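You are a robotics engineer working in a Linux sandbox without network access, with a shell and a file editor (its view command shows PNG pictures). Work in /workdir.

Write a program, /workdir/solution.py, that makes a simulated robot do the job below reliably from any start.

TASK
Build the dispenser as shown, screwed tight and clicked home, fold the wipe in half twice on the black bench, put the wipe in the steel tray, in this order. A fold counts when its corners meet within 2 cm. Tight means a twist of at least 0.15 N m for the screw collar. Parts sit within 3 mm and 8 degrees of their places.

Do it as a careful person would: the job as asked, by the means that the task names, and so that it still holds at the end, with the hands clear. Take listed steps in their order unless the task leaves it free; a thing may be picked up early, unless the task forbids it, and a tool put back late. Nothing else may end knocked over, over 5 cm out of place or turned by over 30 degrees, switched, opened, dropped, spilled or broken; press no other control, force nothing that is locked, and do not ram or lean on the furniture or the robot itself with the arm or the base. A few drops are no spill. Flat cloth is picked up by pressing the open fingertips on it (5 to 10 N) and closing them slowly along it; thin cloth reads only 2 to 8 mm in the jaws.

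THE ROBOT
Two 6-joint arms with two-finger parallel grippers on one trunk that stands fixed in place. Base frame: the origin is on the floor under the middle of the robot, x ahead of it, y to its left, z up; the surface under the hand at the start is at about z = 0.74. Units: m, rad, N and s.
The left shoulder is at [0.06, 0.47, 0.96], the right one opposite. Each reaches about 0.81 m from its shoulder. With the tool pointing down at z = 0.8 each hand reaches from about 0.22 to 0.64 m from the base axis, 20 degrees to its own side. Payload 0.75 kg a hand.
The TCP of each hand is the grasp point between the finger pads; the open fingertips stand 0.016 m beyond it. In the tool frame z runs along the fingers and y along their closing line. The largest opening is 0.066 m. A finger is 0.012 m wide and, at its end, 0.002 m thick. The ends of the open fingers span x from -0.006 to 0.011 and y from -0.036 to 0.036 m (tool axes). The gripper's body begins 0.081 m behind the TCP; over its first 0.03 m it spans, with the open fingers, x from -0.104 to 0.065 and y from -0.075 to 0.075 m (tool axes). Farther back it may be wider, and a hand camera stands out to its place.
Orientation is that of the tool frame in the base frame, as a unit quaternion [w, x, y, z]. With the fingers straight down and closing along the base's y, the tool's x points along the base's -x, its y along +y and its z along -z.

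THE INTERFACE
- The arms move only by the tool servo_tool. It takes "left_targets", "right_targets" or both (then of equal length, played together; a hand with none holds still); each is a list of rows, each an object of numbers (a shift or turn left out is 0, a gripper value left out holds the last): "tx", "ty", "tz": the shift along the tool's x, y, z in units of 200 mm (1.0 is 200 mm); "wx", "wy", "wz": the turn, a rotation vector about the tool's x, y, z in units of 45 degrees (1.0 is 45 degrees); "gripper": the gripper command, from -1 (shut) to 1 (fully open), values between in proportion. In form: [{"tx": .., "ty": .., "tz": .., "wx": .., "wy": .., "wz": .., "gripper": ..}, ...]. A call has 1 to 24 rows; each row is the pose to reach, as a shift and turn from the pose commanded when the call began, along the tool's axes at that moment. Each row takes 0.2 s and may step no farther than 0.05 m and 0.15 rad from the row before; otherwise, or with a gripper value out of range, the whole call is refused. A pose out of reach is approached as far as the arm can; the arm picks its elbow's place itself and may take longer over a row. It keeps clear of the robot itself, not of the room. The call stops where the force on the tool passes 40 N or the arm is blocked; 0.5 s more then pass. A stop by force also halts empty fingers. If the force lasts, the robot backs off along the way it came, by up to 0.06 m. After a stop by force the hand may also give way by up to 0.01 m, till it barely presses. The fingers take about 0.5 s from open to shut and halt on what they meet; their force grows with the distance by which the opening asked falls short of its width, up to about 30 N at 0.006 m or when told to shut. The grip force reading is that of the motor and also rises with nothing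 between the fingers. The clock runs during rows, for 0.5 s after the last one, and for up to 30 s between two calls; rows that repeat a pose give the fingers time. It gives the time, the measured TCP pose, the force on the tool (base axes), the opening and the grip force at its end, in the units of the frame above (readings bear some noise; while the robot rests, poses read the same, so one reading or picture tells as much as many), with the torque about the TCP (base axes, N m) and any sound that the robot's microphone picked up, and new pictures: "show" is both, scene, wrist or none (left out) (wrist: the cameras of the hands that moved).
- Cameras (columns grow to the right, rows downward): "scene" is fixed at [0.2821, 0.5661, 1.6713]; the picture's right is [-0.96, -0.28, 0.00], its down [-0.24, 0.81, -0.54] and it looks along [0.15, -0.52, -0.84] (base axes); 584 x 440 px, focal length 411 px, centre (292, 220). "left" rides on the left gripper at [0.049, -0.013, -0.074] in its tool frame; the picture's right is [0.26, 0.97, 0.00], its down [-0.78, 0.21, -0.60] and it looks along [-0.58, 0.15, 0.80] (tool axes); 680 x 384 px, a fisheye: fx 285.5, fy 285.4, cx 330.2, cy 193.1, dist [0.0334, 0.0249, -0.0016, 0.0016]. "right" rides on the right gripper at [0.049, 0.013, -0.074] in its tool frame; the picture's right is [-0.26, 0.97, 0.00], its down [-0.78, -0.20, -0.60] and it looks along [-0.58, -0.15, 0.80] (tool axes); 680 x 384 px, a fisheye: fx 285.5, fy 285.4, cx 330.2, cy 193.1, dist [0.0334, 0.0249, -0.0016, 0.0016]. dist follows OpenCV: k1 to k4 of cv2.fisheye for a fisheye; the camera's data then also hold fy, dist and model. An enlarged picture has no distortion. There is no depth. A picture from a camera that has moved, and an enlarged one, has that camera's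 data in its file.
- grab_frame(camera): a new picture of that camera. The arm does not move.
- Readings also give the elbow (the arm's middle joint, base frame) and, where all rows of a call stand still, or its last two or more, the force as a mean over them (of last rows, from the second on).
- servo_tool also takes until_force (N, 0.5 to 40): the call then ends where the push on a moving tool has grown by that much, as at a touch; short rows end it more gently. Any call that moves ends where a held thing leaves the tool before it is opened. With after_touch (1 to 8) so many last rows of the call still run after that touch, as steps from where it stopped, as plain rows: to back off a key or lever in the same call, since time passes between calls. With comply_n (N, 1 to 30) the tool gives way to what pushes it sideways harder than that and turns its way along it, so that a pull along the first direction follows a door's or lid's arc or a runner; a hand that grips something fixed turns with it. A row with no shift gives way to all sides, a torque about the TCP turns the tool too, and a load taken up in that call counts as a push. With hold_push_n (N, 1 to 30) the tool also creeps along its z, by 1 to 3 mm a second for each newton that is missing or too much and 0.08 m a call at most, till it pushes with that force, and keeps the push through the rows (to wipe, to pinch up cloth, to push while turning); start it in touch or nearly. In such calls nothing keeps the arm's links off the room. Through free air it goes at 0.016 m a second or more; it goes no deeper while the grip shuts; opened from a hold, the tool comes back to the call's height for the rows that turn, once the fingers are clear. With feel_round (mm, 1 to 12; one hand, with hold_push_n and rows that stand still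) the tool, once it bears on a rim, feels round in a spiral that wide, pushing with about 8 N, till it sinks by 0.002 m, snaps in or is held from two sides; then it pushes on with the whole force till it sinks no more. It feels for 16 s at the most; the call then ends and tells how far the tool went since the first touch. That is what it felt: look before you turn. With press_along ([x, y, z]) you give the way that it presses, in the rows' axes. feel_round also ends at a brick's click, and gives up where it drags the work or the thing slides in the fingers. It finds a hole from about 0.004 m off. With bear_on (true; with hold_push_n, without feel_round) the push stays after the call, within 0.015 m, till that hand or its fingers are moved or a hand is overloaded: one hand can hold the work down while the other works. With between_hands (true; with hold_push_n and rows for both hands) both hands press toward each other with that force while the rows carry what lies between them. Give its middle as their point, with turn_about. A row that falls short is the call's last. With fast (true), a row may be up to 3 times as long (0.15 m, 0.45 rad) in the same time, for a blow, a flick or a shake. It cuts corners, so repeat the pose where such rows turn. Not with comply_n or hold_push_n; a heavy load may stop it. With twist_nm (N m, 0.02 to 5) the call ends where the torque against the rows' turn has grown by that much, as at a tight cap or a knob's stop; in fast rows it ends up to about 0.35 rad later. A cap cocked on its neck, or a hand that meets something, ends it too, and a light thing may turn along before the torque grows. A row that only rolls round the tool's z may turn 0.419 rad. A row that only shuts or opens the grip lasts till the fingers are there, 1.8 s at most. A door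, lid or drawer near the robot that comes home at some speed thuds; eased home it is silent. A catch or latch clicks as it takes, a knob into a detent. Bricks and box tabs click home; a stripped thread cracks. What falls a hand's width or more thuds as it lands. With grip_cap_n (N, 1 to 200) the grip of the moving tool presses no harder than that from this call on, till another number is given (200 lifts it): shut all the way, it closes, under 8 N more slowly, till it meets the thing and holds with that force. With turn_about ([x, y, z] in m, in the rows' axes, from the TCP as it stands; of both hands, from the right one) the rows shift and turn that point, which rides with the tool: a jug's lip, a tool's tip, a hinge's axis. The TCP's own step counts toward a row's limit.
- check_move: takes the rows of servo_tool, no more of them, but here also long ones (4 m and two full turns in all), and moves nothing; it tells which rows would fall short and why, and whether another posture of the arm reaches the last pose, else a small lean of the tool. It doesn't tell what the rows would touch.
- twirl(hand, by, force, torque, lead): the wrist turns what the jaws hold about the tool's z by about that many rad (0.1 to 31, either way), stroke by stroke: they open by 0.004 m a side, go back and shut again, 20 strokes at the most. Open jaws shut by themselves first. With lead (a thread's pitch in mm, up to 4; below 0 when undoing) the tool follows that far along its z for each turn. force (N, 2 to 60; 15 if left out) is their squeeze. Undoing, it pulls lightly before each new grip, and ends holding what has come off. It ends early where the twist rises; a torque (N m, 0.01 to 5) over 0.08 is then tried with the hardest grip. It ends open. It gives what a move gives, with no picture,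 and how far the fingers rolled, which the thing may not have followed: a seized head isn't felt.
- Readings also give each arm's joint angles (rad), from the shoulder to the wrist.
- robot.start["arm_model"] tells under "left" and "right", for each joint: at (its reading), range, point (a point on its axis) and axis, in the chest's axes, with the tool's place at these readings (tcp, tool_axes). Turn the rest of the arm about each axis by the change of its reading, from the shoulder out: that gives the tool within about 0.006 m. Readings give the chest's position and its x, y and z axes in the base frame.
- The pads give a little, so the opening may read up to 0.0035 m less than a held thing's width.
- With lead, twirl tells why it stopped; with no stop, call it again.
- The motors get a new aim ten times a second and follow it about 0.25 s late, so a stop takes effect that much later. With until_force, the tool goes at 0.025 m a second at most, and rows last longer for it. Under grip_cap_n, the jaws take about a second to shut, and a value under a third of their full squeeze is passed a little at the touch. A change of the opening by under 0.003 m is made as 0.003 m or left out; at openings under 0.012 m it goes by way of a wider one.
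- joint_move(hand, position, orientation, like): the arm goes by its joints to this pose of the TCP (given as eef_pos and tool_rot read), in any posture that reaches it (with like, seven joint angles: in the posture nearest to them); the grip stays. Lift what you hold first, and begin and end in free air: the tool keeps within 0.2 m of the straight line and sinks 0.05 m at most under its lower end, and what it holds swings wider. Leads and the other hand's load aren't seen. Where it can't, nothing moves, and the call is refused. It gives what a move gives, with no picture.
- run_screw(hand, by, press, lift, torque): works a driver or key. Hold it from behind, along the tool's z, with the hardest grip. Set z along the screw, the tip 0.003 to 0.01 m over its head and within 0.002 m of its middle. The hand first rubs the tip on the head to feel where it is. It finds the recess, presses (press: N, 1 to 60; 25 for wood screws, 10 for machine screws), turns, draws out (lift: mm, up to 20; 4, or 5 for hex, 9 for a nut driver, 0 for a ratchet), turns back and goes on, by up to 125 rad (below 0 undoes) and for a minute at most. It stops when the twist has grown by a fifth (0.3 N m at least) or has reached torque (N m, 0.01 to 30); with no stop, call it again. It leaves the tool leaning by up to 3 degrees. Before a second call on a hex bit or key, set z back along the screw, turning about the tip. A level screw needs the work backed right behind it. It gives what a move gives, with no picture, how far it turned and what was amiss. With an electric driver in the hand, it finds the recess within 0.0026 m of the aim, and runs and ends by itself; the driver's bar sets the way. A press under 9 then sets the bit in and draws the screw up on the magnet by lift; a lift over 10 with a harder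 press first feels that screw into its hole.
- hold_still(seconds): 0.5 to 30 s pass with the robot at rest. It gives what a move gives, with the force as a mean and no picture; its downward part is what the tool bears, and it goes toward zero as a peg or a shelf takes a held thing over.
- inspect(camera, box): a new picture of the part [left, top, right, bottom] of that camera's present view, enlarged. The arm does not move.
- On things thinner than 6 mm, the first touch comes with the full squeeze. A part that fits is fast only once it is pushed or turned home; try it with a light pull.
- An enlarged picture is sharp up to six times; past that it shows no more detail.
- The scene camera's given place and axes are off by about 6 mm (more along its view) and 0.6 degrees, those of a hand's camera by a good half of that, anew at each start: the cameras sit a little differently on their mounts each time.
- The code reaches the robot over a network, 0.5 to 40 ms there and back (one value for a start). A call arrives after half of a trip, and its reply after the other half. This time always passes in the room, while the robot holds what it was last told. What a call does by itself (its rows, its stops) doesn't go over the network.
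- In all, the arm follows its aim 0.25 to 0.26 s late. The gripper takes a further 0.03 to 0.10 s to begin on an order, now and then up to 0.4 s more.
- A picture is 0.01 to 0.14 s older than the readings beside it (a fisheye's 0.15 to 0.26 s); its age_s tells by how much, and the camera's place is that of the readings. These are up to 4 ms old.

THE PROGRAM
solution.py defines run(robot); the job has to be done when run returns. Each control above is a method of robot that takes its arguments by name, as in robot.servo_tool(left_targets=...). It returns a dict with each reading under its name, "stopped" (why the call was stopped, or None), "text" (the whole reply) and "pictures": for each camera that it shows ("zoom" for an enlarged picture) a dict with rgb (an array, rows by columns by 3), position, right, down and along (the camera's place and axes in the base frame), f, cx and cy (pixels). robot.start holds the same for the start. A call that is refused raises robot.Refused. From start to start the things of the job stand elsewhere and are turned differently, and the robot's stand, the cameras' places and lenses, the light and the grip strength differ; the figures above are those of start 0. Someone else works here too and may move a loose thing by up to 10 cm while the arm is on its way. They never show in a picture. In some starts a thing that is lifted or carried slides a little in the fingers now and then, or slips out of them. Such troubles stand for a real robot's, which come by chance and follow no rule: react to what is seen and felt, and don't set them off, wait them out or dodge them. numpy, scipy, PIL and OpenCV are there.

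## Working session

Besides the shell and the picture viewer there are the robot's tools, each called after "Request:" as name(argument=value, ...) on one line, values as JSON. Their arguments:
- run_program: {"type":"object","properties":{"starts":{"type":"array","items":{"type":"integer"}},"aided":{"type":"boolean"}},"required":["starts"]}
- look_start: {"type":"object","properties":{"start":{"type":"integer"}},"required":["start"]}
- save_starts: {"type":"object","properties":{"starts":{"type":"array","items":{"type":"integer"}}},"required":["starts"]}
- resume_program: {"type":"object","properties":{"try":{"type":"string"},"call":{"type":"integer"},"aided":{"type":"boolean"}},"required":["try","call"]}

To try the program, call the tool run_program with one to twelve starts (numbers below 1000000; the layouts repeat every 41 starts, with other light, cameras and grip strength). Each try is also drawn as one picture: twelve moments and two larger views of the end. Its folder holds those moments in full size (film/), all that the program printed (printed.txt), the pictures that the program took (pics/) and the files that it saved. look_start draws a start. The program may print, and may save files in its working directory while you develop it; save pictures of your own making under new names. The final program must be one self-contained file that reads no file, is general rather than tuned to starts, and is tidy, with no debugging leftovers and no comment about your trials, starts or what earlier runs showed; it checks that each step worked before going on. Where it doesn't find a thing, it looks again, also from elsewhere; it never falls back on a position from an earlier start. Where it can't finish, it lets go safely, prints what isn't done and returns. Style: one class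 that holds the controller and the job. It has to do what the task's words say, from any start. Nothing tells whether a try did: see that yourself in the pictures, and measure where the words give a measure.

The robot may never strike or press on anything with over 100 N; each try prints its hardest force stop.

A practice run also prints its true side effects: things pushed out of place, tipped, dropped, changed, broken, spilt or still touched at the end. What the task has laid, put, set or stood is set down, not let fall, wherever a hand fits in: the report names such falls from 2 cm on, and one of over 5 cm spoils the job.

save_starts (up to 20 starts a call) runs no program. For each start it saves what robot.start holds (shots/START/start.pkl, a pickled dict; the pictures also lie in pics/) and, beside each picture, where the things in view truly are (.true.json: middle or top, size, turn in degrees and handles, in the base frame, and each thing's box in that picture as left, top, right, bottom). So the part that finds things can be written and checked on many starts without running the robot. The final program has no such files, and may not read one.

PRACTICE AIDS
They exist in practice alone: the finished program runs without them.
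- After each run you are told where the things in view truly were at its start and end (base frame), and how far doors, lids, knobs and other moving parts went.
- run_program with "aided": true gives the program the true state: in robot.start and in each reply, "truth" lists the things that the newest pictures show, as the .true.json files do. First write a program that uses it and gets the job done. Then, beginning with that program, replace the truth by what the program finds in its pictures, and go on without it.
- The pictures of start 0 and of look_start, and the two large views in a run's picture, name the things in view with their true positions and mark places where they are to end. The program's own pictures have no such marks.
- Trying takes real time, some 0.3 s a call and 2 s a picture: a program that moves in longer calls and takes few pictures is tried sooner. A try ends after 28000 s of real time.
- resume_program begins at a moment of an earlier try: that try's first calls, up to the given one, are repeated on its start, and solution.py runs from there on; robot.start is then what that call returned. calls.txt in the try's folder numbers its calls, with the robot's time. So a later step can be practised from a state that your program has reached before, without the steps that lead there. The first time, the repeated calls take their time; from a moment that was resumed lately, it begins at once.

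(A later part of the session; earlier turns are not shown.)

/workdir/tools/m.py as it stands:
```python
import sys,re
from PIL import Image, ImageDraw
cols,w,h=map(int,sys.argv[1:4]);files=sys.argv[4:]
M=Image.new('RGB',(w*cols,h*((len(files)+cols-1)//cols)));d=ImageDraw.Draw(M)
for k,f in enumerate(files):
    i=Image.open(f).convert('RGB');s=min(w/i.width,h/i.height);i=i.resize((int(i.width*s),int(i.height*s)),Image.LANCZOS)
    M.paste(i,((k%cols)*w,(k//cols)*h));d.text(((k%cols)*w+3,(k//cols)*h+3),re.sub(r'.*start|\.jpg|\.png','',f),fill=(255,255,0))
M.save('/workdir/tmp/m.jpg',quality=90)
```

```bash
cd /workdir && sed -n '/def screw/,/def build_dispenser/p' src/60_build.py | head -150; grep -n "    def " src/60_build.py
```

```text
    def screw_collar(self):
        """Screw the collar down stroke by stroke, and see that it is tight only once it is right down."""
        arm = self.left
        angle, rotation = self.plan_stroke(arm)
        if not any(self.stroke(arm, angle, rotation) for _ in range(int(16 / angle) + 2)):
            raise Mishap('the collar does not get tight')
        seen = self.check_fitted(arm, 'collar')
        self.probe('collar', 'screwed')  # dev
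        if seen is None or seen[2, 3] > self.level('pump') + COLLAR_HOME + 0.0035:
            raise Mishap('the collar has jammed before it was down')

    def build_dispenser(self):
4:    def hiders(self, arm, name, tool):
11:    def sight(self, arm, name, reach=0.012):
29:    def renew_place(self, name, T=None):
35:    def viewpoint(self, arm, name, poses):
39:        def merit(T):
49:    def visit(self, arm, name, rotation):
60:    def check_held(self, arm):
82:    def lose(self, name, reason, last=None):
88:    def check_grip(self, arm, reply):
96:    def find(self, name):
110:    def persist(self, step, *arguments, attempts=6):
123:    def rise(self, arm, height):
126:    def lower(self, arm, goal, heights):
136:    def pick(self, arm, name, plan):
161:    def let_go(self, arm, opening):
168:    def free_spots(self, arm, name):
179:    def resting_poses(self, name, spot, yaws):
187:    def set_down(self, arm, goal):
199:    def put_aside(self, arm):
208:    def shift_part(self, arm, name, limit):
225:    def level(self, name):
232:    def seats(self, name):
238:    def plan_fitting(self, arm, name, source=None):
242:    def awkward_parts(self, arm):
252:    def lay_out(self):
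261:    def tool_for(self, arm, rotation, origin, yaw=None):
269:    def line_up(self, arm, rotation):
284:    def enter(self, arm, goal):
306:    def insert(self, arm, rotation):
325:    def stir(self):
330:    def push_home(self, arm, name, goal):
354:    def fit_part(self, name):
391:    def check_fitted(self, arm, name):
401:    def plan_stroke(self, arm):
418:    def stroke(self, arm, angle, rotation):
452:    def screw_collar(self):
463:    def build_dispenser(self):
471:    def note(self, *words): pass  # dev
472:    def trace(self, *words): pass  # dev
473:    def probe(self, *words): pass  # dev
```

```bash
cd /workdir && sed -n 261,470p src/60_build.py | grep -v "# dev"; grep -n "stroke\|turn \|MISHAP\|collar" runs/039_start99/log.txt | cut -c1-170 | tail -50
```

```text
    def tool_for(self, arm, rotation, origin, yaw=None):
        """The tool pose, with axes near these, that holds the part upright at this place."""
        part = rotation @ arm.held.pose[:3, :3]
        part = turn(swing(part[:, 2], Z)) @ part
        if yaw is not None:
            part = turn(Z * wrap(yaw - azimuth(part[:, 0]), np.pi / 2)) @ part
        return pose(origin, part) @ inverse(arm.held.pose)

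    def line_up(self, arm, rotation):
        """Look at the work and at the held part from close by; gives the tool pose that seats the part, or None."""
        name = arm.held.name
        step, place = STEPS[name], self.places[STEPS[name].onto]
        yaw = azimuth(place.pose[:, 0]) if name == 'bottle' else None
        above = self.tool_for(arm, rotation, place.pose[:3, 3] + Z * (step.seat + step.clear + 0.016), yaw)
        asides = [Z * 0] + [far * heading(side) for far in (0.018, 0.032, 0.05) for side in np.arange(8) * np.pi / 4]
        self.travel(arm, self.viewpoint(arm, step.onto, [shifted(above, aside) for aside in asides]))
        base = self.sight(arm, step.onto, 0.008)
        base = place.pose if base is None else base
        if not self.check_held(arm):
            return None
        top = apply(base, Z * place.form.corners[:, 2].max())
        return self.tool_for(arm, rotation, np.r_[top[:2], base[2, 3] + step.seat], yaw)

    def enter(self, arm, goal):
        """Ease the held part past the edge on which it may catch; tells whether it has got past."""
        step = STEPS[arm.held.name]
        nose = apply(arm.held.pose, Z * arm.held.form.corners[:, 2].min())
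        slant = self.slant(arm, apply(goal, nose) + Z * step.rim)
        ready = shifted(goal, Z * step.rim - slant * 0.004)
        self.move(arm, ready, speed=0.008, relax=True)
        self.settle(arm, ready, nose, step.play / 3)
        for _ in range(3):
            depth = step.rim - offset(goal, self.tool(arm), nose)[2]
            if depth < 0.004:
                self.nudge(arm, nose, slant * max(0.0045 - depth, 0.003))
        depth = step.rim - offset(goal, self.tool(arm), nose)[2]
        if depth < 0.001 or not step.floor:
            return depth > 0.0025
        rim, seen = (goal @ arm.held.pose)[2, 3] + step.rim, self.check_held(arm)
        part = self.tool(arm) @ arm.held.pose
        return seen and part[2, 3] + 0.025 * norm(part[:2, 2]) < rim - 0.0015

    def insert(self, arm, rotation):
        """Bring the held part down onto its seat, lifting it and lining it up anew if it catches."""
        name = arm.held.name
        step = STEPS[name]
        for attempt in range(14):
            goal = self.line_up(arm, turn(Z * 0.13 * np.sin(2 * attempt)) @ rotation)
            if goal is None:
                break
            goal = shifted(goal, heading(2.4 * attempt) * 0.0005 * np.sqrt(max(0, attempt - 2)))
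            above = shifted(goal, Z * (step.clear + 0.014))
            self.travel(arm, above)
            if self.enter(arm, goal) and self.lower(arm, goal, np.arange(-0.002, step.rim - 0.008, 0.015)[::-1]) < 0.0045:
                return goal
            self.move(arm, above, speed=0.008, free=False)
            self.stir()
        self.put_aside(arm)
        raise Mishap(f'the {name} would not go on')

    def stir(self):
        """The bottle is loose in the nest: after a touch, all that is built may stand a little differently."""
        for name in self.built:
            self.renew_place('stem' if name == 'pump' else name)

    def push_home(self, arm, name, goal):
        """Press a push fit till it snaps: first in the grip, then with the fingertips on its middle."""
        held, rotation = arm.held, goal[:3, :3]
        for force in (10, 17):
            if 'snap' not in self.sounds:
                self.press(arm, held.pose[:3, 3], force)
        top = apply(self.tool(arm) @ held.pose, Z * STEPS[name].floor)
        self.let_go(arm, held.opening)
        if 'snap' not in self.sounds:
            self.jaws(arm, 0)
            touch = pose(top - rotation @ TIP, rotation)
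            self.move(arm, shifted(touch, Z * 0.012), speed=0.01, relax=True)
            self.settle(arm, shifted(touch, Z * 0.012), TIP, 0.001)
            self.lower(arm, touch, (0.003, -0.003))
            for force in (18, 25, 31):
                if 'snap' not in self.sounds:
                    self.press(arm, TIP, force)
            self.ease(arm)
            self.rise(arm, 0.03)

    def fit_part(self, name):
        """Put the next part in its place and see that it is there."""
        arm, step = self.left, STEPS[name]
        for needed in (step.onto, name):
            if needed not in self.places:
                self.find(needed)
        for last_chance in (False, True):
            plan = self.plan_fitting(arm, name)
            if last_chance or (plan and plan.cost < AWKWARD) or not self.shift_part(arm, name, plan.cost - 2 if plan else np.inf):
                break
        if not plan:
            self.lose(name, "can't be reached where it is")
        self.pick(arm, name, plan)
        self.sounds = ''
        goal = self.insert(arm, plan.end[:3, :3])
        part = self.tool(arm) @ arm.held.pose
        if step.floor:
            self.push_home(arm, name, goal)
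        else:
            self.let_go(arm, plan.opening)
        self.stir()
        height = self.level(name)
        self.set_place(name, pose([*part[:2, 3], height], turn(Z * azimuth(part[:, 0]))), spread=(1, 1, 0.004, 0.05, 0.05, 1))
        seen = self.check_fitted(arm, name)
        if step.floor:
            if 'snap' not in self.sounds:
                raise Mishap(f'the {name} has not snapped home')
        elif seen is None:
            self.lose(name, 'has not stayed in its place')
        elif seen[2, 3] > height + 0.005 or seen[2, 2] < np.cos(0.13):
            raise Mishap(f'the {name} is not right down')
        part = self.places.pop(name).pose
        self.set_place('stem' if name == 'pump' else name, pose([*part[:2, 3], height], turn(Z * azimuth(part[:, 0]))),
                       spread=(1, 1, 0.002 if name == 'collar' else 0.0005, 0.006, 0.006, 1))
        self.built.append(name)

    def check_fitted(self, arm, name):
        """Look at a part that has been put in its place, from other sides too if it doesn't show; gives its pose or None."""
        way, roll = (self.places[name].pose[:3, 3] - arm.shoulder)[:2], np.clip(arm.q[5], -2.3, 2.3)
        for back in (0, 0.7, 1.4):
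            yaw, lean = azimuth(way) - roll + back * np.sign(roll), np.clip((norm(way) - 0.42) * 2.4, -0.3, 0.6)
            seen = self.visit(arm, name, downward(yaw, lean, azimuth(way)))
            if seen is not None:
                break
        return seen

    def plan_stroke(self, arm):
        """The longest stroke round the collar that the arm has room for: its first tool axes and its angle."""
        centre, cloud = self.places['collar'].pose[:3, 3] + Z * 0.0055, self.obstacles('collar', 'bottle')
        first, best = azimuth(centre - arm.shoulder) + 2.7, (0.0, None)
        for pitch in (0, 0.2, 0.35, 0.5, 0.65):
            rotations = [turn(Z * (first - 0.1 * i)) @ downward(0, pitch) for i in range(55)]
            poses = [pose(centre - R @ HUB, R) for R in rotations]
            usable = [max(self.strain(arm, T), self.strain(arm, shifted(T, Z * 0.03)) - 0.2) < 0.75
                      and self.clearance(arm, T, OPENING, cloud) > 0.004 for T in poses]
            for run, in ndimage.find_objects(ndimage.label(usable)[0]):
                angle = 0.1 * (run.stop - run.start - 1)
                if angle > 1.15 * best[0]:
                    best = (angle, rotations[run.start])
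        if best[0] < 0.3:
            raise Unfinished('the arm has no room to turn the collar')
        return best

    def stroke(self, arm, angle, rotation):
        """Turn the collar on with a light grip and, where it stops, tighten it; tells whether it is tight."""
        seen = self.visit(arm, 'collar', rotation)
        centre = (self.places['collar'].pose if seen is None else seen)[:3, 3] + Z * 0.0055
        goal = pose(centre - rotation @ HUB, rotation)
        self.travel(arm, shifted(goal, Z * 0.025))
        self.move(arm, goal, 0.056, speed=0.01, relax=True)
        self.settle(arm, goal, HUB, 0.001)
        self.jaws(arm, 0, grip_cap_n=12)
        if abs(arm.width - GRIPS['collar'][0][1]) > 0.004:
            self.let_go(arm, 0.056)
            raise Mishap('the collar was not between the fingers')
        start, load = self.tool(arm), self.loading(arm, HUB, force=3)
        angles = np.linspace(0, angle, int(angle / 0.1) + 2)[1:]
        path = [self.joints(arm, shifted(turned(goal, -Z * a, centre), -Z * LEAD * a)) + load for a in angles]
        reply = self.drive([(arm, path, None)], free=False, steady=rotation[2, 2] < -0.999, twist_nm=0.18)
        done = wrap(-turn_vector(self.tool(arm)[:3, :3] @ start[:3, :3].T)[2] - 2.8) + 2.8
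        tight = False
        if reply['stopped']:
            self.jaws(arm, 0, grip_cap_n=200)
            for _ in range(10):
                if not tight:
                    self.press(arm, HUB, 3, twist=0.55)
                    tight = arm.torque[2] > 0.42
        self.let_go(arm, 0.056)
        place = self.places['collar']
        place.guess[2, 3] = max(place.guess[2, 3] - LEAD * done, self.level('pump') + COLLAR_HOME)
        self.stir()
        return tight

    def screw_collar(self):
        """Screw the collar down stroke by stroke, and see that it is tight only once it is right down."""
        arm = self.left
        angle, rotation = self.plan_stroke(arm)
        if not any(self.stroke(arm, angle, rotation) for _ in range(int(16 / angle) + 2)):
            raise Mishap('the collar does not get tight')
        seen = self.check_fitted(arm, 'collar')
        if seen is None or seen[2, 3] > self.level('pump') + COLLAR_HOME + 0.0035:
            raise Mishap('the collar has jammed before it was down')

    def build_dispenser(self):
        self.persist(self.lay_out)
        for name in STEPS:
            self.persist(self.fit_part, name)
            if name == 'collar':
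                self.persist(self.screw_collar, attempts=3)

3:48 75s locate collar 1.8480 [0.511 0.301 0.74 ]
57:122 215s plan collar 0.9176 0.0000 [-0.347  0.751  1.469 -0.022  0.924 -0.76 ] [-0.58   0.61   1.4   -0.022  1.134 -0.832]
58:126 225s sight collar sup 0.89 n 310 [-0.6  0.3  1.  -0.  -0.8  9.7] at [0.511 0.299 0.748]
64:135 237s held collar sup 0.78 n 267 [  0.8   1.5  -1.   -8.5 -31.8  -1.5] at [0.486 0.223 0.892]
71:150 256s sight collar sup 0.86 n 304 [ -0.6  -0.1   0.6  -0.9  -8.  -43.1] at [0.463 0.197 0.835]
72:151 256s TRUTH collar done bottle [0.465 0.196 0.787] 0 90.0000 (pump [ 1.  0. 27.] 0 135.0000) (collar [ 0.  0. 47.] 0 160.0000) #3
73:154 263s sight collar sup 0.83 n 304 [ -0.1   0.    0.5   1.8   2.6 -14.4] at [0.463 0.197 0.834]
75:160 286s turn 5.4000 -1.0000 5.4019 [-2.  -0.5 -3.6] [-7.   3.6  5.1] 0.1700
76:169 306s sight collar sup 0.84 n 303 [-0.7  0.2  0.5  2.   1.9  0.5] at [0.462 0.197 0.832]
79:176 328s turn 5.4000 -1.0000 5.3980 [-1.8 -0.5 -5.6] [-6.7  4.4  3.1] 0.1300
80:185 348s sight collar sup 0.83 n 310 [ 0.2 -0.1  0.3  2.   0.7 -6.7] at [0.462 0.197 0.829]
84:191 370s turn 5.4000 -1.0000 4.1001 [ 9.9 18.4 -4.2] [0.6 2.5 5.7] -0.0900
96:212 401s sight collar sup 0.83 n 309 [ 1.1 -1.3  0.2  2.3  1.1 16.3] at [0.463 0.196 0.828]
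104:221 420s turn 5.4000 -1.0000 1.8825 [-11.4  -6.1   0.9] [-2.   2.   0.3] -0.0200
115:235 436s MISHAP the collar does not get tight
117:241 446s sight collar sup 0.26 n 306 [ 5.3  2.3 -4.4 -0.9 -0.5 12.4] at [0.469 0.198 0.824] #4
126:254 468s MISHAP the collar was not between the fingers
128:259 473s sight collar sup 0.84 n 295 [ 0.5  0.7  0.2  1.1 -0.1  6.1] at [0.464 0.196 0.828]
136:272 497s MISHAP the collar was not between the fingers
```

```bash
cd /workdir && sed -n 80,140p runs/039_start99/log.txt | cut -c1-200; grep -n "note('t" src/60_build.py; sed -n 186,200p runs/039_start99/calls.txt | cut -c1-250;  echo; grep -n -E "turn |tight|MISHAP" runs/039_start96/log.txt | cut -c1-170 | head -40
```

```text
185 348s sight collar sup 0.83 n 310 [ 0.2 -0.1  0.3  2.   0.7 -6.7] at [0.462 0.197 0.829]
187 352s settle [ 1.1 -0.5] -0.0947
188 353s settle [ 0.9 -0.4] -0.2944
191 370s   !! servo_tool stopped in row 19 (left hand): the held thing left the tool; the commanded pose is now the measured one
191 370s turn 5.4000 -1.0000 4.1001 [ 9.9 18.4 -4.2] [0.6 2.5 5.7] -0.0900
193 372s tighten [ 0.011  0.023 -0.007  0.005 -0.047  2.124] [4.9 0.2 6.1] 0.2100
194 373s tighten [ 0.013  0.024 -0.007 -0.001 -0.073  2.064] [1.6 1.2 6.3] 0.1700
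195 374s tighten [ 0.013  0.025 -0.008 -0.003 -0.098  1.998] [3.  0.7 5.9] 0.1900
196 375s tighten [ 0.015  0.025 -0.008 -0.004 -0.118  1.932] [-1.1  2.6  5.3] 0.1400
197 376s tighten [ 0.016  0.025 -0.008 -0.007 -0.136  1.869] [2.3 0.6 6.9] 0.2200
198 377s tighten [ 0.018  0.025 -0.008 -0.011 -0.153  1.809] [2.8 0.6 7.9] 0.2300
199 378s tighten [ 0.018  0.026 -0.009 -0.008 -0.169  1.745] [ 1.9 -0.6  2.1] 0.1500
200 380s tighten [ 0.019  0.027 -0.011 -0.003 -0.186  1.683] [ 4.8 -0.6  5.8] 0.2000
201 381s tighten [ 0.02   0.028 -0.012  0.004 -0.201  1.627] [1.9 1.4 5.3] 0.2000
202 382s tighten [ 0.021  0.029 -0.013  0.011 -0.214  1.568] [0.5 2.5 6.5] 0.2600
207 387s anchor [ 0.4  1.1 -1.8  0.8  4.9  2.4]
212 401s sight collar sup 0.83 n 309 [ 1.1 -1.3  0.2  2.3  1.1 16.3] at [0.463 0.196 0.828]
214 405s settle [-1.5  1.7] 1.9415
215 406s settle [-1.3 -0.5] 1.9107
216 407s settle [-0.5  0. ] 2.8262
217 408s settle [-0.4  0.5] 1.8373
218 409s settle [-0.8  0.4] 1.8300
219 410s settle [-0.4  0.1] 1.7301
221 420s   !! servo_tool stopped in row 20 (left hand): the held thing left the tool; the commanded pose is now the measured one
221 420s turn 5.4000 -1.0000 1.8825 [-11.4  -6.1   0.9] [-2.   2.   0.3] -0.0200
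223 422s tighten [-0.012 -0.007  0.002  0.008  0.027 -1.951] [-5.5  3.7  9.4] 0.2300
224 423s tighten [-0.013 -0.008  0.002  0.031  0.039 -2.019] [-3.3  2.7  8.3] 0.1500
225 425s tighten [-0.014 -0.009  0.002  0.054  0.05  -2.094] [-4.   2.2  9. ] 0.1800
226 426s tighten [-0.015 -0.011  0.002  0.073  0.059 -2.168] [ 3.4 -2.6 10.7] 0.1800
227 427s tighten [-0.016 -0.014  0.002  0.096  0.068 -2.239] [ 0.2 -0.2  9.8] 0.1700
228 428s tighten [-0.017 -0.016  0.001  0.118  0.08  -2.308] [-1.3  0.2  8.4] 0.1700
229 429s tighten [-0.017 -0.016  0.001  0.14   0.097 -2.37 ] [ 0.5 -0.4  9. ] 0.2400
230 430s tighten [-0.018 -0.017  0.001  0.164  0.115 -2.431] [-3.8  3.7  9.9] 0.1900
231 432s tighten [-0.018 -0.018  0.001  0.185  0.134 -2.493] [-2.5  0.9 10.2] 0.2000
232 433s tighten [-0.018 -0.018  0.001  0.201  0.154 -2.555] [-1.8  1.9  9.3] 0.2400
235 436s MISHAP the collar does not get tight
237 438s anchor [-0.1  1.8 -2.3  1.3  5.9 -0.1]
241 446s sight collar sup 0.26 n 306 [ 5.3  2.3 -4.4 -0.9 -0.5 12.4] at [0.469 0.198 0.824] #4
243 450s settle [-1.9  3.2] -15.2391
244 451s settle [-1.9  3.4] -15.1308
245 453s settle [-2.7  4. ] -14.9167
246 454s settle [-3.2  4.6] -14.7138
247 456s settle [-3.2  4.3] -14.6133
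248 458s settle [-3.2  4.1] -14.5233
249 459s settle [-2.9  3.8] -14.5238
250 460s   !! servo_tool stopped in row 5 (left hand): the force on the tool passed its limit at 40 N (the readings are from after the stop); the commanded pose is now the measured one
254 468s MISHAP the collar was not between the fingers
256 470s anchor [ -8.2 -35.  -19.1   0.2 -12.2   1.1]
259 473s sight collar sup 0.84 n 295 [ 0.5  0.7  0.2  1.1 -0.1  6.1] at [0.464 0.196 0.828]
261 476s settle [-0.9 -8.3] 7.5379
262 478s settle [-0.1 -3.1] 7.2864
263 479s settle [-0.1 -2.5] 7.1365
264 481s settle [ 0.3 -2.8] 6.8602
265 482s settle [ 0.7 -3.2] 6.8848
266 484s settle [ 0.6 -2.8] 6.7190
267 485s settle [ 0.9 -2.6] 6.4442
272 497s MISHAP the collar was not between the fingers
276 505s WIPE end ((310 62 1) (310 -240 1) (614 -246 1) (614 56 1)) 0.7410 1.0000 {} #5
277 505s TRUTH cover end bottle [0.465 0.195 0.787] 0 88.0000 (pump [ 1. -1. 27.] 0 134.0000) #6
435:        self.note('turn', angle, rotation[2, 2], done, offset(goal, self.tool(arm), HUB)[:3], arm.force, arm.torque[2])  # dev
443:                    self.note('tighten', offset(goal, self.tool(arm), HUB), arm.force, arm.torque[2])  # dev
186 350.1 s servo_tool
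187 352.0 s servo_tool
188 353.1 s servo_tool
189 355.1 s servo_tool
190 363.3 s servo_tool
191 369.6 s servo_tool
192 370.6 s servo_tool
193 371.7 s servo_tool
194 372.8 s servo_tool
195 373.9 s servo_tool
196 375.1 s servo_tool
197 376.2 s servo_tool
198 377.4 s servo_tool
199 378.5 s servo_tool
200 379.6 s servo_tool

42:97 182s MISHAP the pump has been moved
81:168 297s turn 5.4000 -1.0000 5.4026 [-0.3  0.5 -2.9] [-0.7 -0.6  6.8] 0.1000
86:185 341s turn 5.4000 -1.0000 5.4057 [-0.2 -0.6 -4.1] [ 3.6 -4.1  6.7] 0.1400
90:199 384s turn 5.4000 -1.0000 4.5860 [12.8 14.8 -4.4] [-2.2  2.4 -0.1] -0.0300
91:201 386s tighten [ 0.015  0.015 -0.005 -0.005 -0.045  1.631] [ 4.7 -1.1  8. ] 0.1900
92:202 387s tighten [ 0.016  0.015 -0.005 -0.007 -0.065  1.562] [-1.7  3.1  6.5] 0.1800
93:203 388s tighten [ 0.017  0.015 -0.006 -0.008 -0.089  1.5  ] [-3.9  4.5  6.7] 0.1300
94:204 389s tighten [ 0.019  0.015 -0.006 -0.008 -0.107  1.432] [ 3.6 -1.8  5.9] 0.1600
95:205 390s tighten [ 0.021  0.015 -0.007 -0.011 -0.125  1.368] [ 8.6 -3.8  6.4] 0.1900
96:206 391s tighten [ 0.023  0.015 -0.008 -0.014 -0.142  1.305] [ 8.6 -4.1  6.2] 0.2100
97:207 392s tighten [ 0.024  0.015 -0.008 -0.012 -0.161  1.244] [ 3.9 -0.5  6.6] 0.1700
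98:208 394s tighten [ 0.025  0.015 -0.008 -0.01  -0.174  1.183] [-3.8  5.9  6.2] 0.1500
99:209 395s tighten [ 0.027  0.014 -0.009 -0.01  -0.189  1.118] [ 4.  -0.4  7.2] 0.2100
100:210 396s tighten [ 0.029  0.013 -0.009 -0.009 -0.204  1.062] [ 5.8 -2.   7.1] 0.2000
105:224 429s turn 5.4000 -1.0000 1.7887 [-9.9 -9.8  1.6] [-3.6  2.2  0.2] -0.0400
106:226 431s tighten [-0.011 -0.01   0.001  0.008  0.018 -1.847] [ 3.3 -2.1  9.7] 0.1800
107:227 432s tighten [-0.013 -0.01   0.     0.027  0.033 -1.921] [-6.4  5.5  7.8] 0.1600
108:228 434s tighten [-0.015 -0.012  0.     0.043  0.044 -1.991] [-3.3  2.   8.2] 0.1600
109:229 435s tighten [-0.019 -0.014 -0.002  0.058  0.065 -2.066] [-7.5  5.7  7.5] 0.1400
110:230 436s tighten [-0.024 -0.017 -0.003  0.078  0.08  -2.14 ] [ 0.5 -1.2  6.2] 0.1700
111:231 437s tighten [-0.026 -0.019 -0.005  0.101  0.1   -2.209] [-3.4  4.8  6.2] 0.1500
112:232 438s tighten [-0.029 -0.02  -0.01   0.114  0.119 -2.282] [ 1.  -1.9  3.9] 0.1700
113:233 439s tighten [-0.033 -0.022 -0.016  0.121  0.142 -2.35 ] [-2.9  2.6  1.9] 0.1500
114:234 440s tighten [-0.036 -0.023 -0.022  0.127  0.169 -2.422] [-2.1  3.1  2.7] 0.1400
115:235 442s tighten [-0.038 -0.024 -0.027  0.135  0.19  -2.494] [-2.2  2.1  2.4] 0.1300
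116:238 445s MISHAP the collar does not get tight
121:248 463s turn 5.4000 -1.0000 0.4354 [ 0.1 -0.1 -4.7] [-2.6  0.6  0.7] -0.0300
122:250 465s tighten [-0.    -0.001 -0.005  0.007 -0.012 -0.48 ] [ 3.9 -3.4  8.2] 0.6400
304:574 845s MISHAP the cover would not go on
383:720 1074s stances return ((1 bend 46 6 yaw -121 85 21) (-2 bend 34 17 yaw -139 64 0)) ((0 bend 1 18 yaw 34 0 21) (-4 bend 40 5 yaw 6 -74 11))
436:797 1202s stances return ((0 bend 2 6 yaw 1 53 55) (-2 bend 66 3 yaw -6 -22 49)) ((0 bend 1 2 yaw 61 34 58) (0 bend 7 4 yaw 54 55 53))
```

```bash
cd /workdir && for d in runs/039_start* runs/037_start*; do echo "$d $(grep -E ' tight' $d/log.txt | grep -v MISHAP | awk '{print $NF}' | tr '\n' ' ' | cut -c1-150) | $(grep -E 's turn ' $d/log.txt | awk '{printf "%s:%s ", $6,$NF}')"; done
```

```text
runs/039_start83 0.5000  | 5.3954:0.1700 5.3934:0.1700 2.0475:-0.1200 
runs/039_start84 0.5700  | 5.3976:0.1600 5.3917:0.1200 2.3467:-0.1400 
runs/039_start86 0.1800 0.1400 0.1500 0.1600 0.1700 0.1700 0.1000 0.2000 0.1700 0.1600 0.5800  | 5.3903:0.1700 5.3962:0.1700 4.1878:-0.0500 0.1327:-0.1000 
runs/039_start88 0.4600  | 2.3894:0.1100 2.3700:0.1600 2.3823:0.1500 2.3806:0.1200 2.3802:0.1500 1.1397:-0.0800 
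runs/039_start90 0.5700  | 5.3908:0.1800 5.3988:0.1700 2.3379:-0.0900 
runs/039_start91 0.1700 0.1500 0.1600 0.1700 0.1400 0.1600 0.2300 0.2000 0.1900 0.1700 0.6600  | 5.3988:0.1500 5.4028:0.1900 4.3570:-0.0900 0.2685:-0.0400 
runs/039_start93 0.5100  | 5.3973:0.1700 5.3897:0.1100 3.1757:-0.1400 
runs/039_start94 0.5200  | 5.3904:0.2100 5.3984:0.1000 2.1148:-0.1900 
runs/039_start95 0.6600  | 2.5953:0.1300 2.5726:0.2100 2.5894:0.1200 2.5893:0.1400 2.5736:-0.0400 
runs/039_start96 0.1900 0.1800 0.1300 0.1600 0.1900 0.2100 0.1700 0.1500 0.2100 0.2000 0.1800 0.1600 0.1600 0.1400 0.1700 0.1500 0.1700 0.1500 0.1400 0.1300 0.6400  | 5.4026:0.1000 5.4057:0.1400 4.5860:-0.0300 1.7887:-0.0400 0.4354:-0.0300 
runs/039_start97 0.4700  | 5.4010:0.0600 5.3990:0.0400 2.1284:-0.0600 
runs/039_start99 0.2100 0.1700 0.1900 0.1400 0.2200 0.2300 0.1500 0.2000 0.2000 0.2600 0.2300 0.1500 0.1800 0.1800 0.1700 0.1700 0.2400 0.1900 0.2000 0.2400  | 5.4019:0.1700 5.3980:0.1300 4.1001:-0.0900 1.8825:-0.0200 
runs/037_start41 0.2300 0.1800 0.1500 0.1800 0.1900 0.2100 0.2300 0.2000 0.1600 0.1500 0.7000  | 5.3969:0.1300 5.3921:0.1900 4.1047:0.0000 0.3906:-0.1600 
runs/037_start42 0.6500  | 5.3956:0.1900 5.3946:0.1800 2.0180:-0.0500 
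runs/037_start44 0.5100  | 5.3901:0.1700 5.3879:0.1800 2.0260:-0.1000 
runs/037_start46 0.1300 0.1100 0.1300 0.1400 0.1300 0.1400 0.1700 0.1700 0.1400 0.2600 0.6000  | 5.4023:0.0900 5.3960:0.0700 3.8407:0.0100 0.1695:-0.0700 
runs/037_start49 0.1900 0.2300 0.1600 0.1400 0.2300 0.1200 0.1600 0.2500 0.2000 0.1500 0.7400  | 5.3864:0.1600 5.3994:0.0700 4.0948:-0.0300 0.3053:-0.0600 
runs/037_start50 0.5200  | 5.4038:0.1700 5.4103:0.0700 2.8273:-0.1700 
runs/037_start52 0.5900  | 5.3886:0.0900 5.3953:0.1200 2.3209:-0.1000 
runs/037_start53 0.2000 0.1900 0.2000 0.2100 0.1700 0.1900 0.2100 0.2400 0.1700 0.1600 0.8000  | 5.3928:0.1200 5.3973:0.1500 4.6767:0.0500 0.4813:-0.1500 
runs/037_start55 0.1500 0.1300 0.1200 0.1700 0.1300 0.1500 0.1600 0.1300 0.2200 0.2000 0.5500  | 5.3913:0.1600 5.3919:0.1500 3.7598:-0.0100 1.7003:-0.0500 
runs/037_start57 0.4500  | 5.4007:0.1300 5.3941:0.0900 2.0639:-0.0900 
runs/037_start58 0.2200 0.2200 0.2100 0.1900 0.1600 0.2100 0.1700 0.1900 0.2300 0.2200 0.6200  | 5.3941:0.1100 5.3876:0.1600 4.0333:0.0000 0.4367:-0.0600 
runs/037_start60 0.4800  | 5.3928:0.0700 5.3928:0.1500 2.1432:-0.1900 
```

```bash
cd /workdir && sed -n 1,167p src/60_build.py | grep -v "# dev"; sed -n 112,118p runs/039_start99/log.txt | cut -c1-150; ls runs/039_start99/*.jpg
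```

```text
    # ------------------------------------------------------------------ close looks

    def hiders(self, arm, name, tool):
        """What may hide a thing from the hand at this pose; the parts on which it is stacked don't."""
        middle = apply(self.places[name].pose, self.places[name].form.middle)
        gaps = {other: middle - apply(place.pose, place.form.middle) for other, place in self.places.items()}
        below = [other for other, gap in gaps.items() if norm(gap[:2]) < 0.012 and gap[2] > 0 and other != 'nest']
        return self.others(name, *below) + ([(arm.held.form, tool @ arm.held.pose)] if arm.held else [])

    def sight(self, arm, name, reach=0.012):
        """Take an enlarged look at a thing; gives its pose as seen from here, or None if it isn't at its place."""
        place = self.places[name]
        view = self.look(arm, apply(place.pose, place.form.corners))
        others = self.hiders(arm, name, self.tool(arm))
        start = self.search(view, place.form, [place.pose], reach, others)
        spread = np.minimum(np.hypot(place.spread, [0, 0, 0.001, 0.003, 0.003, 0]), [0.01] * 3 + [0.1] * 3)
        fit = self.fit([view], place.form, place.pose, spread, start, others=others)
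        if fit.support < 0.45:
            return None
        seen = inverse(view.pose) @ fit.pose
        if norm(offset(place.pose, fit.pose, place.form.middle)[:3]) > 0.004:
            place = self.renew_place(name, fit.pose)
        self.note_sighting(view, place, fit.pose, 0.1 * fit.firmness, 0.1 * fit.pull)
        self.recalibrate([view], (6, 3))
        return view.pose @ seen

    def renew_place(self, name, T=None):
        """A thing has been stirred or moved, so that earlier sightings no longer tell where it is."""
        place = self.places[name]
        T = place.pose if T is None else T
        return self.set_place(name, shifted(T, Z * (place.guess - T)[2, 3]), place.form, place.spread)

    def viewpoint(self, arm, name, poses):
        """The tool pose from which most of a thing is seen from near by, past the fingers and what they hold."""
        place, cloud = self.places[name], self.obstacles()

        def merit(T):
            views = [self.imagine(arm, shifted(T, 0.004 * heading(side))) for side in (0, 2.1, 4.2)]
            others = self.hiders(arm, name, T)
            count = min(len(self.edges(view, place.form, place.pose, others, count=40).points) for view in views)
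            return (np.log(count + 1) - 3 * norm(apply(place.pose, place.form.middle) - T[:3, 3])
                    - 200 * max(0, 0.010 - self.clearance(arm, T, arm.width, cloud, arm.held))
                    - 10 * max(0, self.strain(arm, T) - 0.9))

        return max(poses, key=merit)

    def visit(self, arm, name, rotation):
        """Go and look at a thing, with the tool's axes as given."""
        place = self.places[name]
        top = apply(place.pose, place.form.middle)
        top[2] = apply(place.pose, place.form.corners)[:, 2].max()
        spots = [(x, y, z) for z in (0.045, 0.08, 0.12) for y in (-0.004, -0.035) for x in (0.002, 0.022)]
        if arm.width < OPENING - 0.004:
            self.jaws(arm, OPENING)
        self.travel(arm, self.viewpoint(arm, name, [pose(top - rotation @ spot, rotation) for spot in spots]))
        return self.sight(arm, name)

    def check_held(self, arm):
        """Measure how the part sits in the fingers; tells whether it could be made out."""
        held = arm.held
        view = self.look(arm, apply(self.tool(arm) @ held.pose, held.form.corners))
        tool = self.tool(arm, view.q)
        guess, pivot = tool @ held.pose, apply(tool, PAD)
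        best = Record(support=0.45, pose=None)
        for spin in (0, -0.1, 0.1, -0.2, 0.2, -0.3, 0.3) if held.form.sides > 1 else (0,):
            for tilt in (0, -0.2, 0.2, -0.4, 0.4):
                if best.support < 0.8:
                    spun = turned(guess, guess[:3, 2] * spin)
                    tries = [turned(spun, tool[:3, 1] * (tilt + more), pivot) for more in (0, -0.07, 0.07)]
                    start = self.search(view, held.form, tries, 0.01)
                    fit = self.fit([view], held.form, guess, (0.004, 0.002, 0.004, 0.05, 0.15, 0.1), start, tool[:3, :3])
                    best = max(best, fit, key=lambda each: each.support)
        if best.pose is not None:
            held.pose = inverse(tool) @ best.pose
        return best.pose is not None

    # ------------------------------------------------------------------ things gone astray

    def lose(self, name, reason, last=None):
        """Give up a thing's place and with it the present attempt."""
        place = self.places.pop(name, None)
        self.missing[name] = place.pose[:3, 3] if last is None else last
        raise Mishap(f'the {name} {reason}')

    def check_grip(self, arm, reply):
        """End the attempt if the held part has left the fingers."""
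        if arm.held and (arm.width < arm.held.span - 0.004 or 'left the tool' in str(reply['stopped'])):
            name, last = arm.held.name, self.tool(arm)[:3, 3]
            self.let_go(arm, arm.held.opening)
            self.lose(name, 'slipped out of the fingers', last)

    def find(self, name):
        """Look for a thing round the spot where it was last, then over all that side of the bench."""
        arm, views = self.left, []
        if name in self.missing:
            way = (self.missing[name] - arm.shoulder)[:2]
            spot = arm.shoulder[:2] + unit(way) * np.clip(norm(way) - 0.02, 0.3, 0.54)
            lean = np.clip((norm(way) - 0.42) * 2.2, 0.1, 0.6)
            views = self.tour(arm, [(*spot + 0.05 * side * heading(azimuth(way) + np.pi / 2)[:2], 0.9,
                                     azimuth(way) + 0.8 * side, lean, azimuth(way)) for side in (-1, 0, 1)])
            if self.locate(name, views, (self.missing[name], 0.14)):
                return
        if not self.locate(name, views + self.tour(arm, STATIONS['left']), PARTS_AREA):
            raise Mishap(f'the {name} is nowhere to be seen')

    def persist(self, step, *arguments, attempts=6):
        """Try a step till it works."""
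        for attempt in range(1, attempts + 1):
            try:
                return step(*arguments)
            except Mishap as mishap:
                if attempt == attempts:
                    raise Unfinished(mishap) from None
                print(f'Trying again: {mishap}.')

    # ------------------------------------------------------------------ handling parts

    def rise(self, arm, height):
        self.move(arm, shifted(self.tool(arm), Z * height), speed=0.015, free=False)

    def lower(self, arm, goal, heights):
        """Sink through these heights over a pose; gives the height reached, or that at which the hand is held up."""
        for height in heights:
            self.move(arm, shifted(goal, Z * height), speed=0.006, free=False, steady=True)
            reached = offset(goal, self.tool(arm), PAD)[2]
            if reached > height + 0.005:
                break
        return reached

    def pick(self, arm, name, plan):
        """Take a part off the bench by the planned grasp."""
        source, point = self.places[name].pose, plan.point
        seen = self.visit(arm, name, plan.start[:3, :3])
        if seen is None:
            self.lose(name, 'has been moved')
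        shift = offset(source, seen, point)[:3]
        if norm(shift) > 0.007:
            raise Mishap(f'the {name} has been moved')
        goal = self.off_bench(shifted(turned(plan.start, swing(source[:3, 2], seen[:3, 2]), apply(source, point)), shift),
                              plan.opening)
        self.travel(arm, shifted(goal, Z * 0.028), plan.opening)
        if self.lower(arm, goal, (0.012, 0)) < 0.005:
            self.settle(arm, goal, PAD, 0.0018)
            self.jaws(arm, 0, grip_cap_n=200)
        if abs(arm.width - plan.span) > 0.0035:
            self.let_go(arm, plan.opening)
            self.lose(name, 'was not between the fingers')
        arm.held = Record(name=name, form=self.places.pop(name).form, pose=inverse(self.tool(arm)) @ seen,
                          span=plan.span, opening=plan.opening, source=goal)
        arm.held.pose[1, 3] -= apply(arm.held.pose, point)[1]
        self.rise(arm, 0.03 + STEPS[name].clear * (seen[2, 3] > BENCH + 0.06))

    def let_go(self, arm, opening):
        """Stop pushing, open the jaws and draw the hand clear."""
        arm.held = None
        self.ease(arm)
        self.jaws(arm, opening)
        self.rise(arm, 0.035)

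230 430s tighten [-0.018 -0.017  0.001  0.164  0.115 -2.431] [-3.8  3.7  9.9] 0.1900
231 432s tighten [-0.018 -0.018  0.001  0.185  0.134 -2.493] [-2.5  0.9 10.2] 0.2000
232 433s tighten [-0.018 -0.018  0.001  0.201  0.154 -2.555] [-1.8  1.9  9.3] 0.2400
235 436s MISHAP the collar does not get tight
237 438s anchor [-0.1  1.8 -2.3  1.3  5.9 -0.1]
241 446s sight collar sup 0.26 n 306 [ 5.3  2.3 -4.4 -0.9 -0.5 12.4] at [0.469 0.198 0.824] #4
243 450s settle [-1.9  3.2] -15.2391
runs/039_start99/t00_sight_nest.jpg
runs/039_start99/t01_bottle_done.jpg
runs/039_start99/t02_pump_done.jpg
runs/039_start99/t03_collar_done.jpg
runs/039_start99/t04_sight_collar.jpg
runs/039_start99/t05_end.jpg
runs/039_start99/t06_cover_end.jpg
```

```bash
cd /workdir && python tools/m.py 3 500 420 runs/039_start99/t03_collar_done.jpg runs/039_start99/t04_sight_collar.jpg runs/039_start99/t06_cover_end.jpg; for s in 93 86; do grep -n -B4 -A3 "passed its limit" runs/039_start$s/log.txt | cut -c1-170; echo; done; for d in runs/039_start*; do echo "$d $(grep -E 'caught' $d/log.txt | awk '{print $4}' | uniq -c | tr -s ' \n' ' ')"; done
```

```text
267-514 868s stance right [ 0.348 -0.178  0.74 ] yaw 65.0539 lean 0.7500 cost 0.8472 seen [-2.9 -0.8  0. ]
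268-515 870s settle [ 0.2 -0.3] -1.8621
269-516 871s settle [-0.5  0.6] -0.6169
270-518 873s touch right [-0.1  1.4  0.1] [-0.1  1.4  0.1] roll -0.0022 [2.4 2.9 5.4]
271:519 876s   !! servo_tool stopped in row 12 (right hand): the force on the tool passed its limit at 40 N (the readings are from after the stop); the commanded pose is 
272-522 885s anchor [ 0.3  0.5 -0.6 -0.8 -2.   0.4]
273-523 886s anchor [-1.2  0.8 -0.4 -8.9 -2.7  5.8]
274-523 886s WIDTHS 0.0030 0.0023

288-544 843s settle [-0.8 -0.2] 1.3618
289-546 846s touch right [2.5 1.8 1.9] [ 1.7 -0.3 -0.6] roll -0.0018 [0.8 1.7 4.4]
290-547 847s touch right [ 1.7 -0.3 -0.6] [ 1.7 -0.3 -0.8] roll -0.0004 [-0.1  2.7  4.9]
291-548 850s   !! servo_tool stopped in row 7 (left hand): the held thing left the tool; the commanded pose is now the measured one
292:549 851s   !! servo_tool stopped in row 3 (right hand): the force on the tool passed its limit at 40 N (the readings are from after the stop); the commanded pose is n
293-550 852s   !! servo_tool stopped in row 3 (right hand): the held thing left the tool; the commanded pose is now the measured one
294-553 856s anchor [ 0.   0.2  0.   0.2 -0.2 -0.2]
295-554 857s anchor [ 0.6 -0.3  0.9  2.6 -2.7 -1.7]

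runs/039_start83  3 dish 
runs/039_start84  2 collar 4 dish 26 cover 
runs/039_start86  9 dish 1 cover 
runs/039_start88  6 cover 
runs/039_start90  1 sleeve 2 cover 
runs/039_start91 
runs/039_start93  2 dish 
runs/039_start94  1 dish 12 cover 
runs/039_start95 
runs/039_start96  4 dish 18 cover 
runs/039_start97  1 cover 
runs/039_start99 
```

View /workdir/tmp/m.jpg

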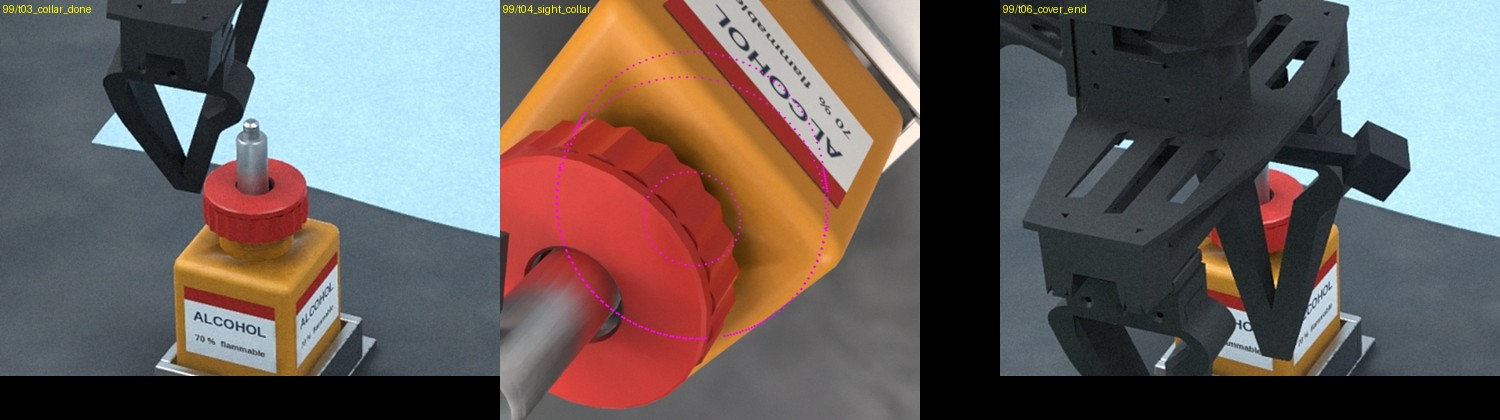

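```bash
cd /workdir && grep -n "# dev" src/60_build.py | sed -n 1,40p | cut -c1-190; for d in runs/037_start*; do echo -n "$(grep -E 'caught' $d/log.txt | awk '{print $4}' | uniq -c | tr -s ' \n' ' ');"; done; echo; awk '/plan cover/{f=1} f' runs/039_start84/log.txt | grep -v settle | cut -d' ' -f3- | cut -c1-150 | sed -n 1,40p
```

```text
19:        self.trace('sight ' + name, view, place.form, fit, place.pose, others)  # dev
75:        self.trace('held ' + held.name, view, held.form, fit if best.pose is None else best, guess)  # dev
92:            self.probe(name, 'slipped')  # dev
116:                self.note('MISHAP', mishap)  # dev
131:            self.note('lower', height, offset(goal, self.tool(arm), PAD)[:3], arm.force[2])  # dev
139:        self.note('plan', name, plan.cost, plan.pitch, self.joints(arm, plan.start), self.joints(arm, plan.end))  # dev
152:        self.note('gripped', arm.width, offset(goal, self.tool(arm), PAD))  # dev
292:        self.before = offset(ready, self.tool(arm), nose)[:3]  # dev
298:        self.after = offset(shifted(goal, Z * step.rim + slant * depth), self.tool(arm), nose)[:3], depth  # dev
299:        self.note('entered', depth * 1000, self.before + slant * self.before[2], self.after[0], arm.force[2])  # dev
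319:            self.probe(name, 'caught')  # dev
336:                self.note('press', force, offset(goal, self.tool(arm), PAD), arm.force)  # dev
337:                self.probe(name, 'pressed')  # dev
349:                    self.note('press top', force, offset(touch, self.tool(arm), TIP), arm.force)  # dev
350:                    self.probe(name, 'pressed')  # dev
378:        self.probe(name, 'done')  # dev
435:        self.note('turn', angle, rotation[2, 2], done, offset(goal, self.tool(arm), HUB)[:3], arm.force, arm.torque[2])  # dev
436:        self.probe('collar', 'turn')  # dev
443:                    self.note('tighten', offset(goal, self.tool(arm), HUB), arm.force, arm.torque[2])  # dev
445:            self.probe('collar', 'tight')  # dev
459:        self.probe('collar', 'screwed')  # dev
469:            self.save(name)  # dev
471:    def note(self, *words): pass  # dev
472:    def trace(self, *words): pass  # dev
473:    def probe(self, *words): pass  # dev
 7 dish 7 cover ; 2 sleeve 2 dish 18 cover ; 3 cover ; 3 cover ; 1 collar 6 sleeve 2 cover ; 6 cover ; 1 sleeve ; 4 collar 12 sleeve 2 cover ; 1 dish ; 1 dish 1 cover ; 3 cover ; 3 cover ;
plan cover 3.5715 -0.6981 [ 0.101  1.099  0.923 -0.418  0.509  0.662] [-0.213  0.767  1.099 -0.629  1.56   2.013]
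sight cover sup 1.00 n 145 [-0.5 -0.1  0.2  0.4  0.  23.2] at [0.751 0.499 0.748]
lower 0.0120 [-0.5 -0.5 10.5] 4.7000
lower 0 [ 0.6 -0.1  0.4] 4.7000
gripped 0.0528 [ 0.9  1.1  0.2  4.  -4.5  1.2]
sight dish sup 0.86 n 450 [ 0.1 -0.2 -0.2  1.3  1.1 -5.6] at [0.519 0.243 0.878]
held cover sup 0.98 n 130 [ 0.5 -0.8  1.3 -4.1 -6.6  5.9] at [0.472 0.245 0.909]
entered -1.4204 [-0.2  0.2  0. ] [ 0.6 -0.3  0. ] 4.1000
TRUTH cover caught bottle [0.515 0.245 0.787] 0 0.0000 (pump [ 1.  1. 28.] 0 -6.0000) (cover [  3.   3. 104.] 1 -106.0000) #13
sight dish sup 0.80 n 446 [ 0.1 -0.3 -0.2  1.1  0.5  1.5] at [0.52  0.243 0.878]
held cover sup 0.95 n 128 [-0.  -0.1 -0.1 -3.   2.4  3.6] at [0.471 0.245 0.906]
entered -1.2037 [-0.2  0.2  0. ] [ 0.2 -0.5  0. ] 4.9000
TRUTH cover caught bottle [0.515 0.245 0.787] 0 0.0000 (pump [ 1.  0. 28.] 0 -6.0000) (cover [  3.   2. 104.] 1 -99.0000) #14
sight dish sup 0.85 n 451 [ 0.3 -0.4 -0.3  0.9  0.8 -1.7] at [0.52  0.242 0.877]
held cover sup 0.95 n 129 [ 0.   0.   0.  -2.7  2.3  6.2] at [0.471 0.246 0.906]
entered -1.6308 [-0.5  0.   0. ] [-0.1 -0.9  0. ] 1.0000
TRUTH cover caught bottle [0.516 0.244 0.787] 0 0.0000 (pump [ 0.  1. 28.] 0 -6.0000) (cover [  2.   3. 105.] 1 -112.0000) #15
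sight dish sup 0.86 n 450 [-0.1 -0.3 -0.2  0.1  0.8 -7.4] at [0.52  0.242 0.877]
held cover sup 0.96 n 129 [-0.  -0.  -0.  -1.5  0.8  0.9] at [0.471 0.245 0.907]
entered -1.0804 [-0.1  0.1  0. ] [ 0.1 -1.3  0. ] 0.2000
TRUTH cover caught bottle [0.516 0.244 0.787] 0 0.0000 (pump [ 1.  1. 27.] 0 -6.0000) (cover [  2.   3. 104.] 1 -108.0000) #16
sight dish sup 0.83 n 447 [ 0.4 -0.2 -0.3  0.2  0.2  9. ] at [0.52  0.242 0.877]
held cover sup 0.98 n 123 [-0.1  0.  -3.5 28.4 -6.   3.7] at [0.473 0.244 0.904]
entered -1.5490 [0.2 0.4 0. ] [ 0.3 -0.7  0. ] 1.7000
TRUTH cover caught bottle [0.516 0.244 0.787] 0 0.0000 (pump [ 1.  0. 28.] 0 -6.0000) (cover [  2.   2. 104.] 1 -102.0000) #17
sight dish sup 0.86 n 451 [ -0.2  -0.5  -0.3  -0.    0.4 -11.5] at [0.52  0.241 0.877]
held cover sup 0.99 n 124 [-0.  -0.  -0.  -1.4  1.5  0.8] at [0.471 0.244 0.906]
entered -1.1121 [-0.1 -0.1  0. ] [-0.7 -0.3  0. ] 0.7000
TRUTH cover caught bottle [0.515 0.244 0.787] 0 0.0000 (pump [ 1.  0. 27.] 0 -6.0000) (cover [  3.   2. 104.] 2 -113.0000) #18
sight dish sup 0.86 n 451 [-0.5 -0.2 -0.2 -0.3  0.4 -5.2] at [0.52  0.241 0.878]
held cover sup 0.99 n 124 [-0.  -0.  -0.  -0.9  0.7 -0.4] at [0.473 0.243 0.908]
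entered -1.6485 [-0.3  0.3  0. ] [ 0.9 -0.7  0. ] 1.2000
TRUTH cover caught bottle [0.516 0.244 0.787] 1 0.0000 (pump [ 1.  0. 28.] 1 -6.0000) (cover [  2.   3. 104.] 1 -113.0000) #19
sight dish sup 0.84 n 447 [ 0.7  0.1 -0.2  0.  -0.2 14.7] at [0.52  0.241 0.878]
held cover sup 0.98 n 122 [-0.  -0.1 -0.  -1.4  0.9 -2.7] at [0.472 0.243 0.908]
entered -1.2212 [ 0.5 -0.   0. ] [ 0.8 -0.4  0. ] 2.2000
TRUTH cover caught bottle [0.516 0.244 0.787] 0 0.0000 (pump [ 1.  0. 27.] 0 -6.0000) (cover [  2.   1. 104.] 1 -102.0000) #20
sight dish sup 0.85 n 450 [-0.  -0.1 -0.3 -0.2  0.5 -5.4] at [0.52  0.241 0.877]
held cover sup 0.98 n 122 [-0.   0.   0.  -1.2  0.5 -0.1] at [0.472 0.244 0.907]
entered -1.4236 [0.4 0.  0. ] [0.6 0.  0. ] 0.3000
```

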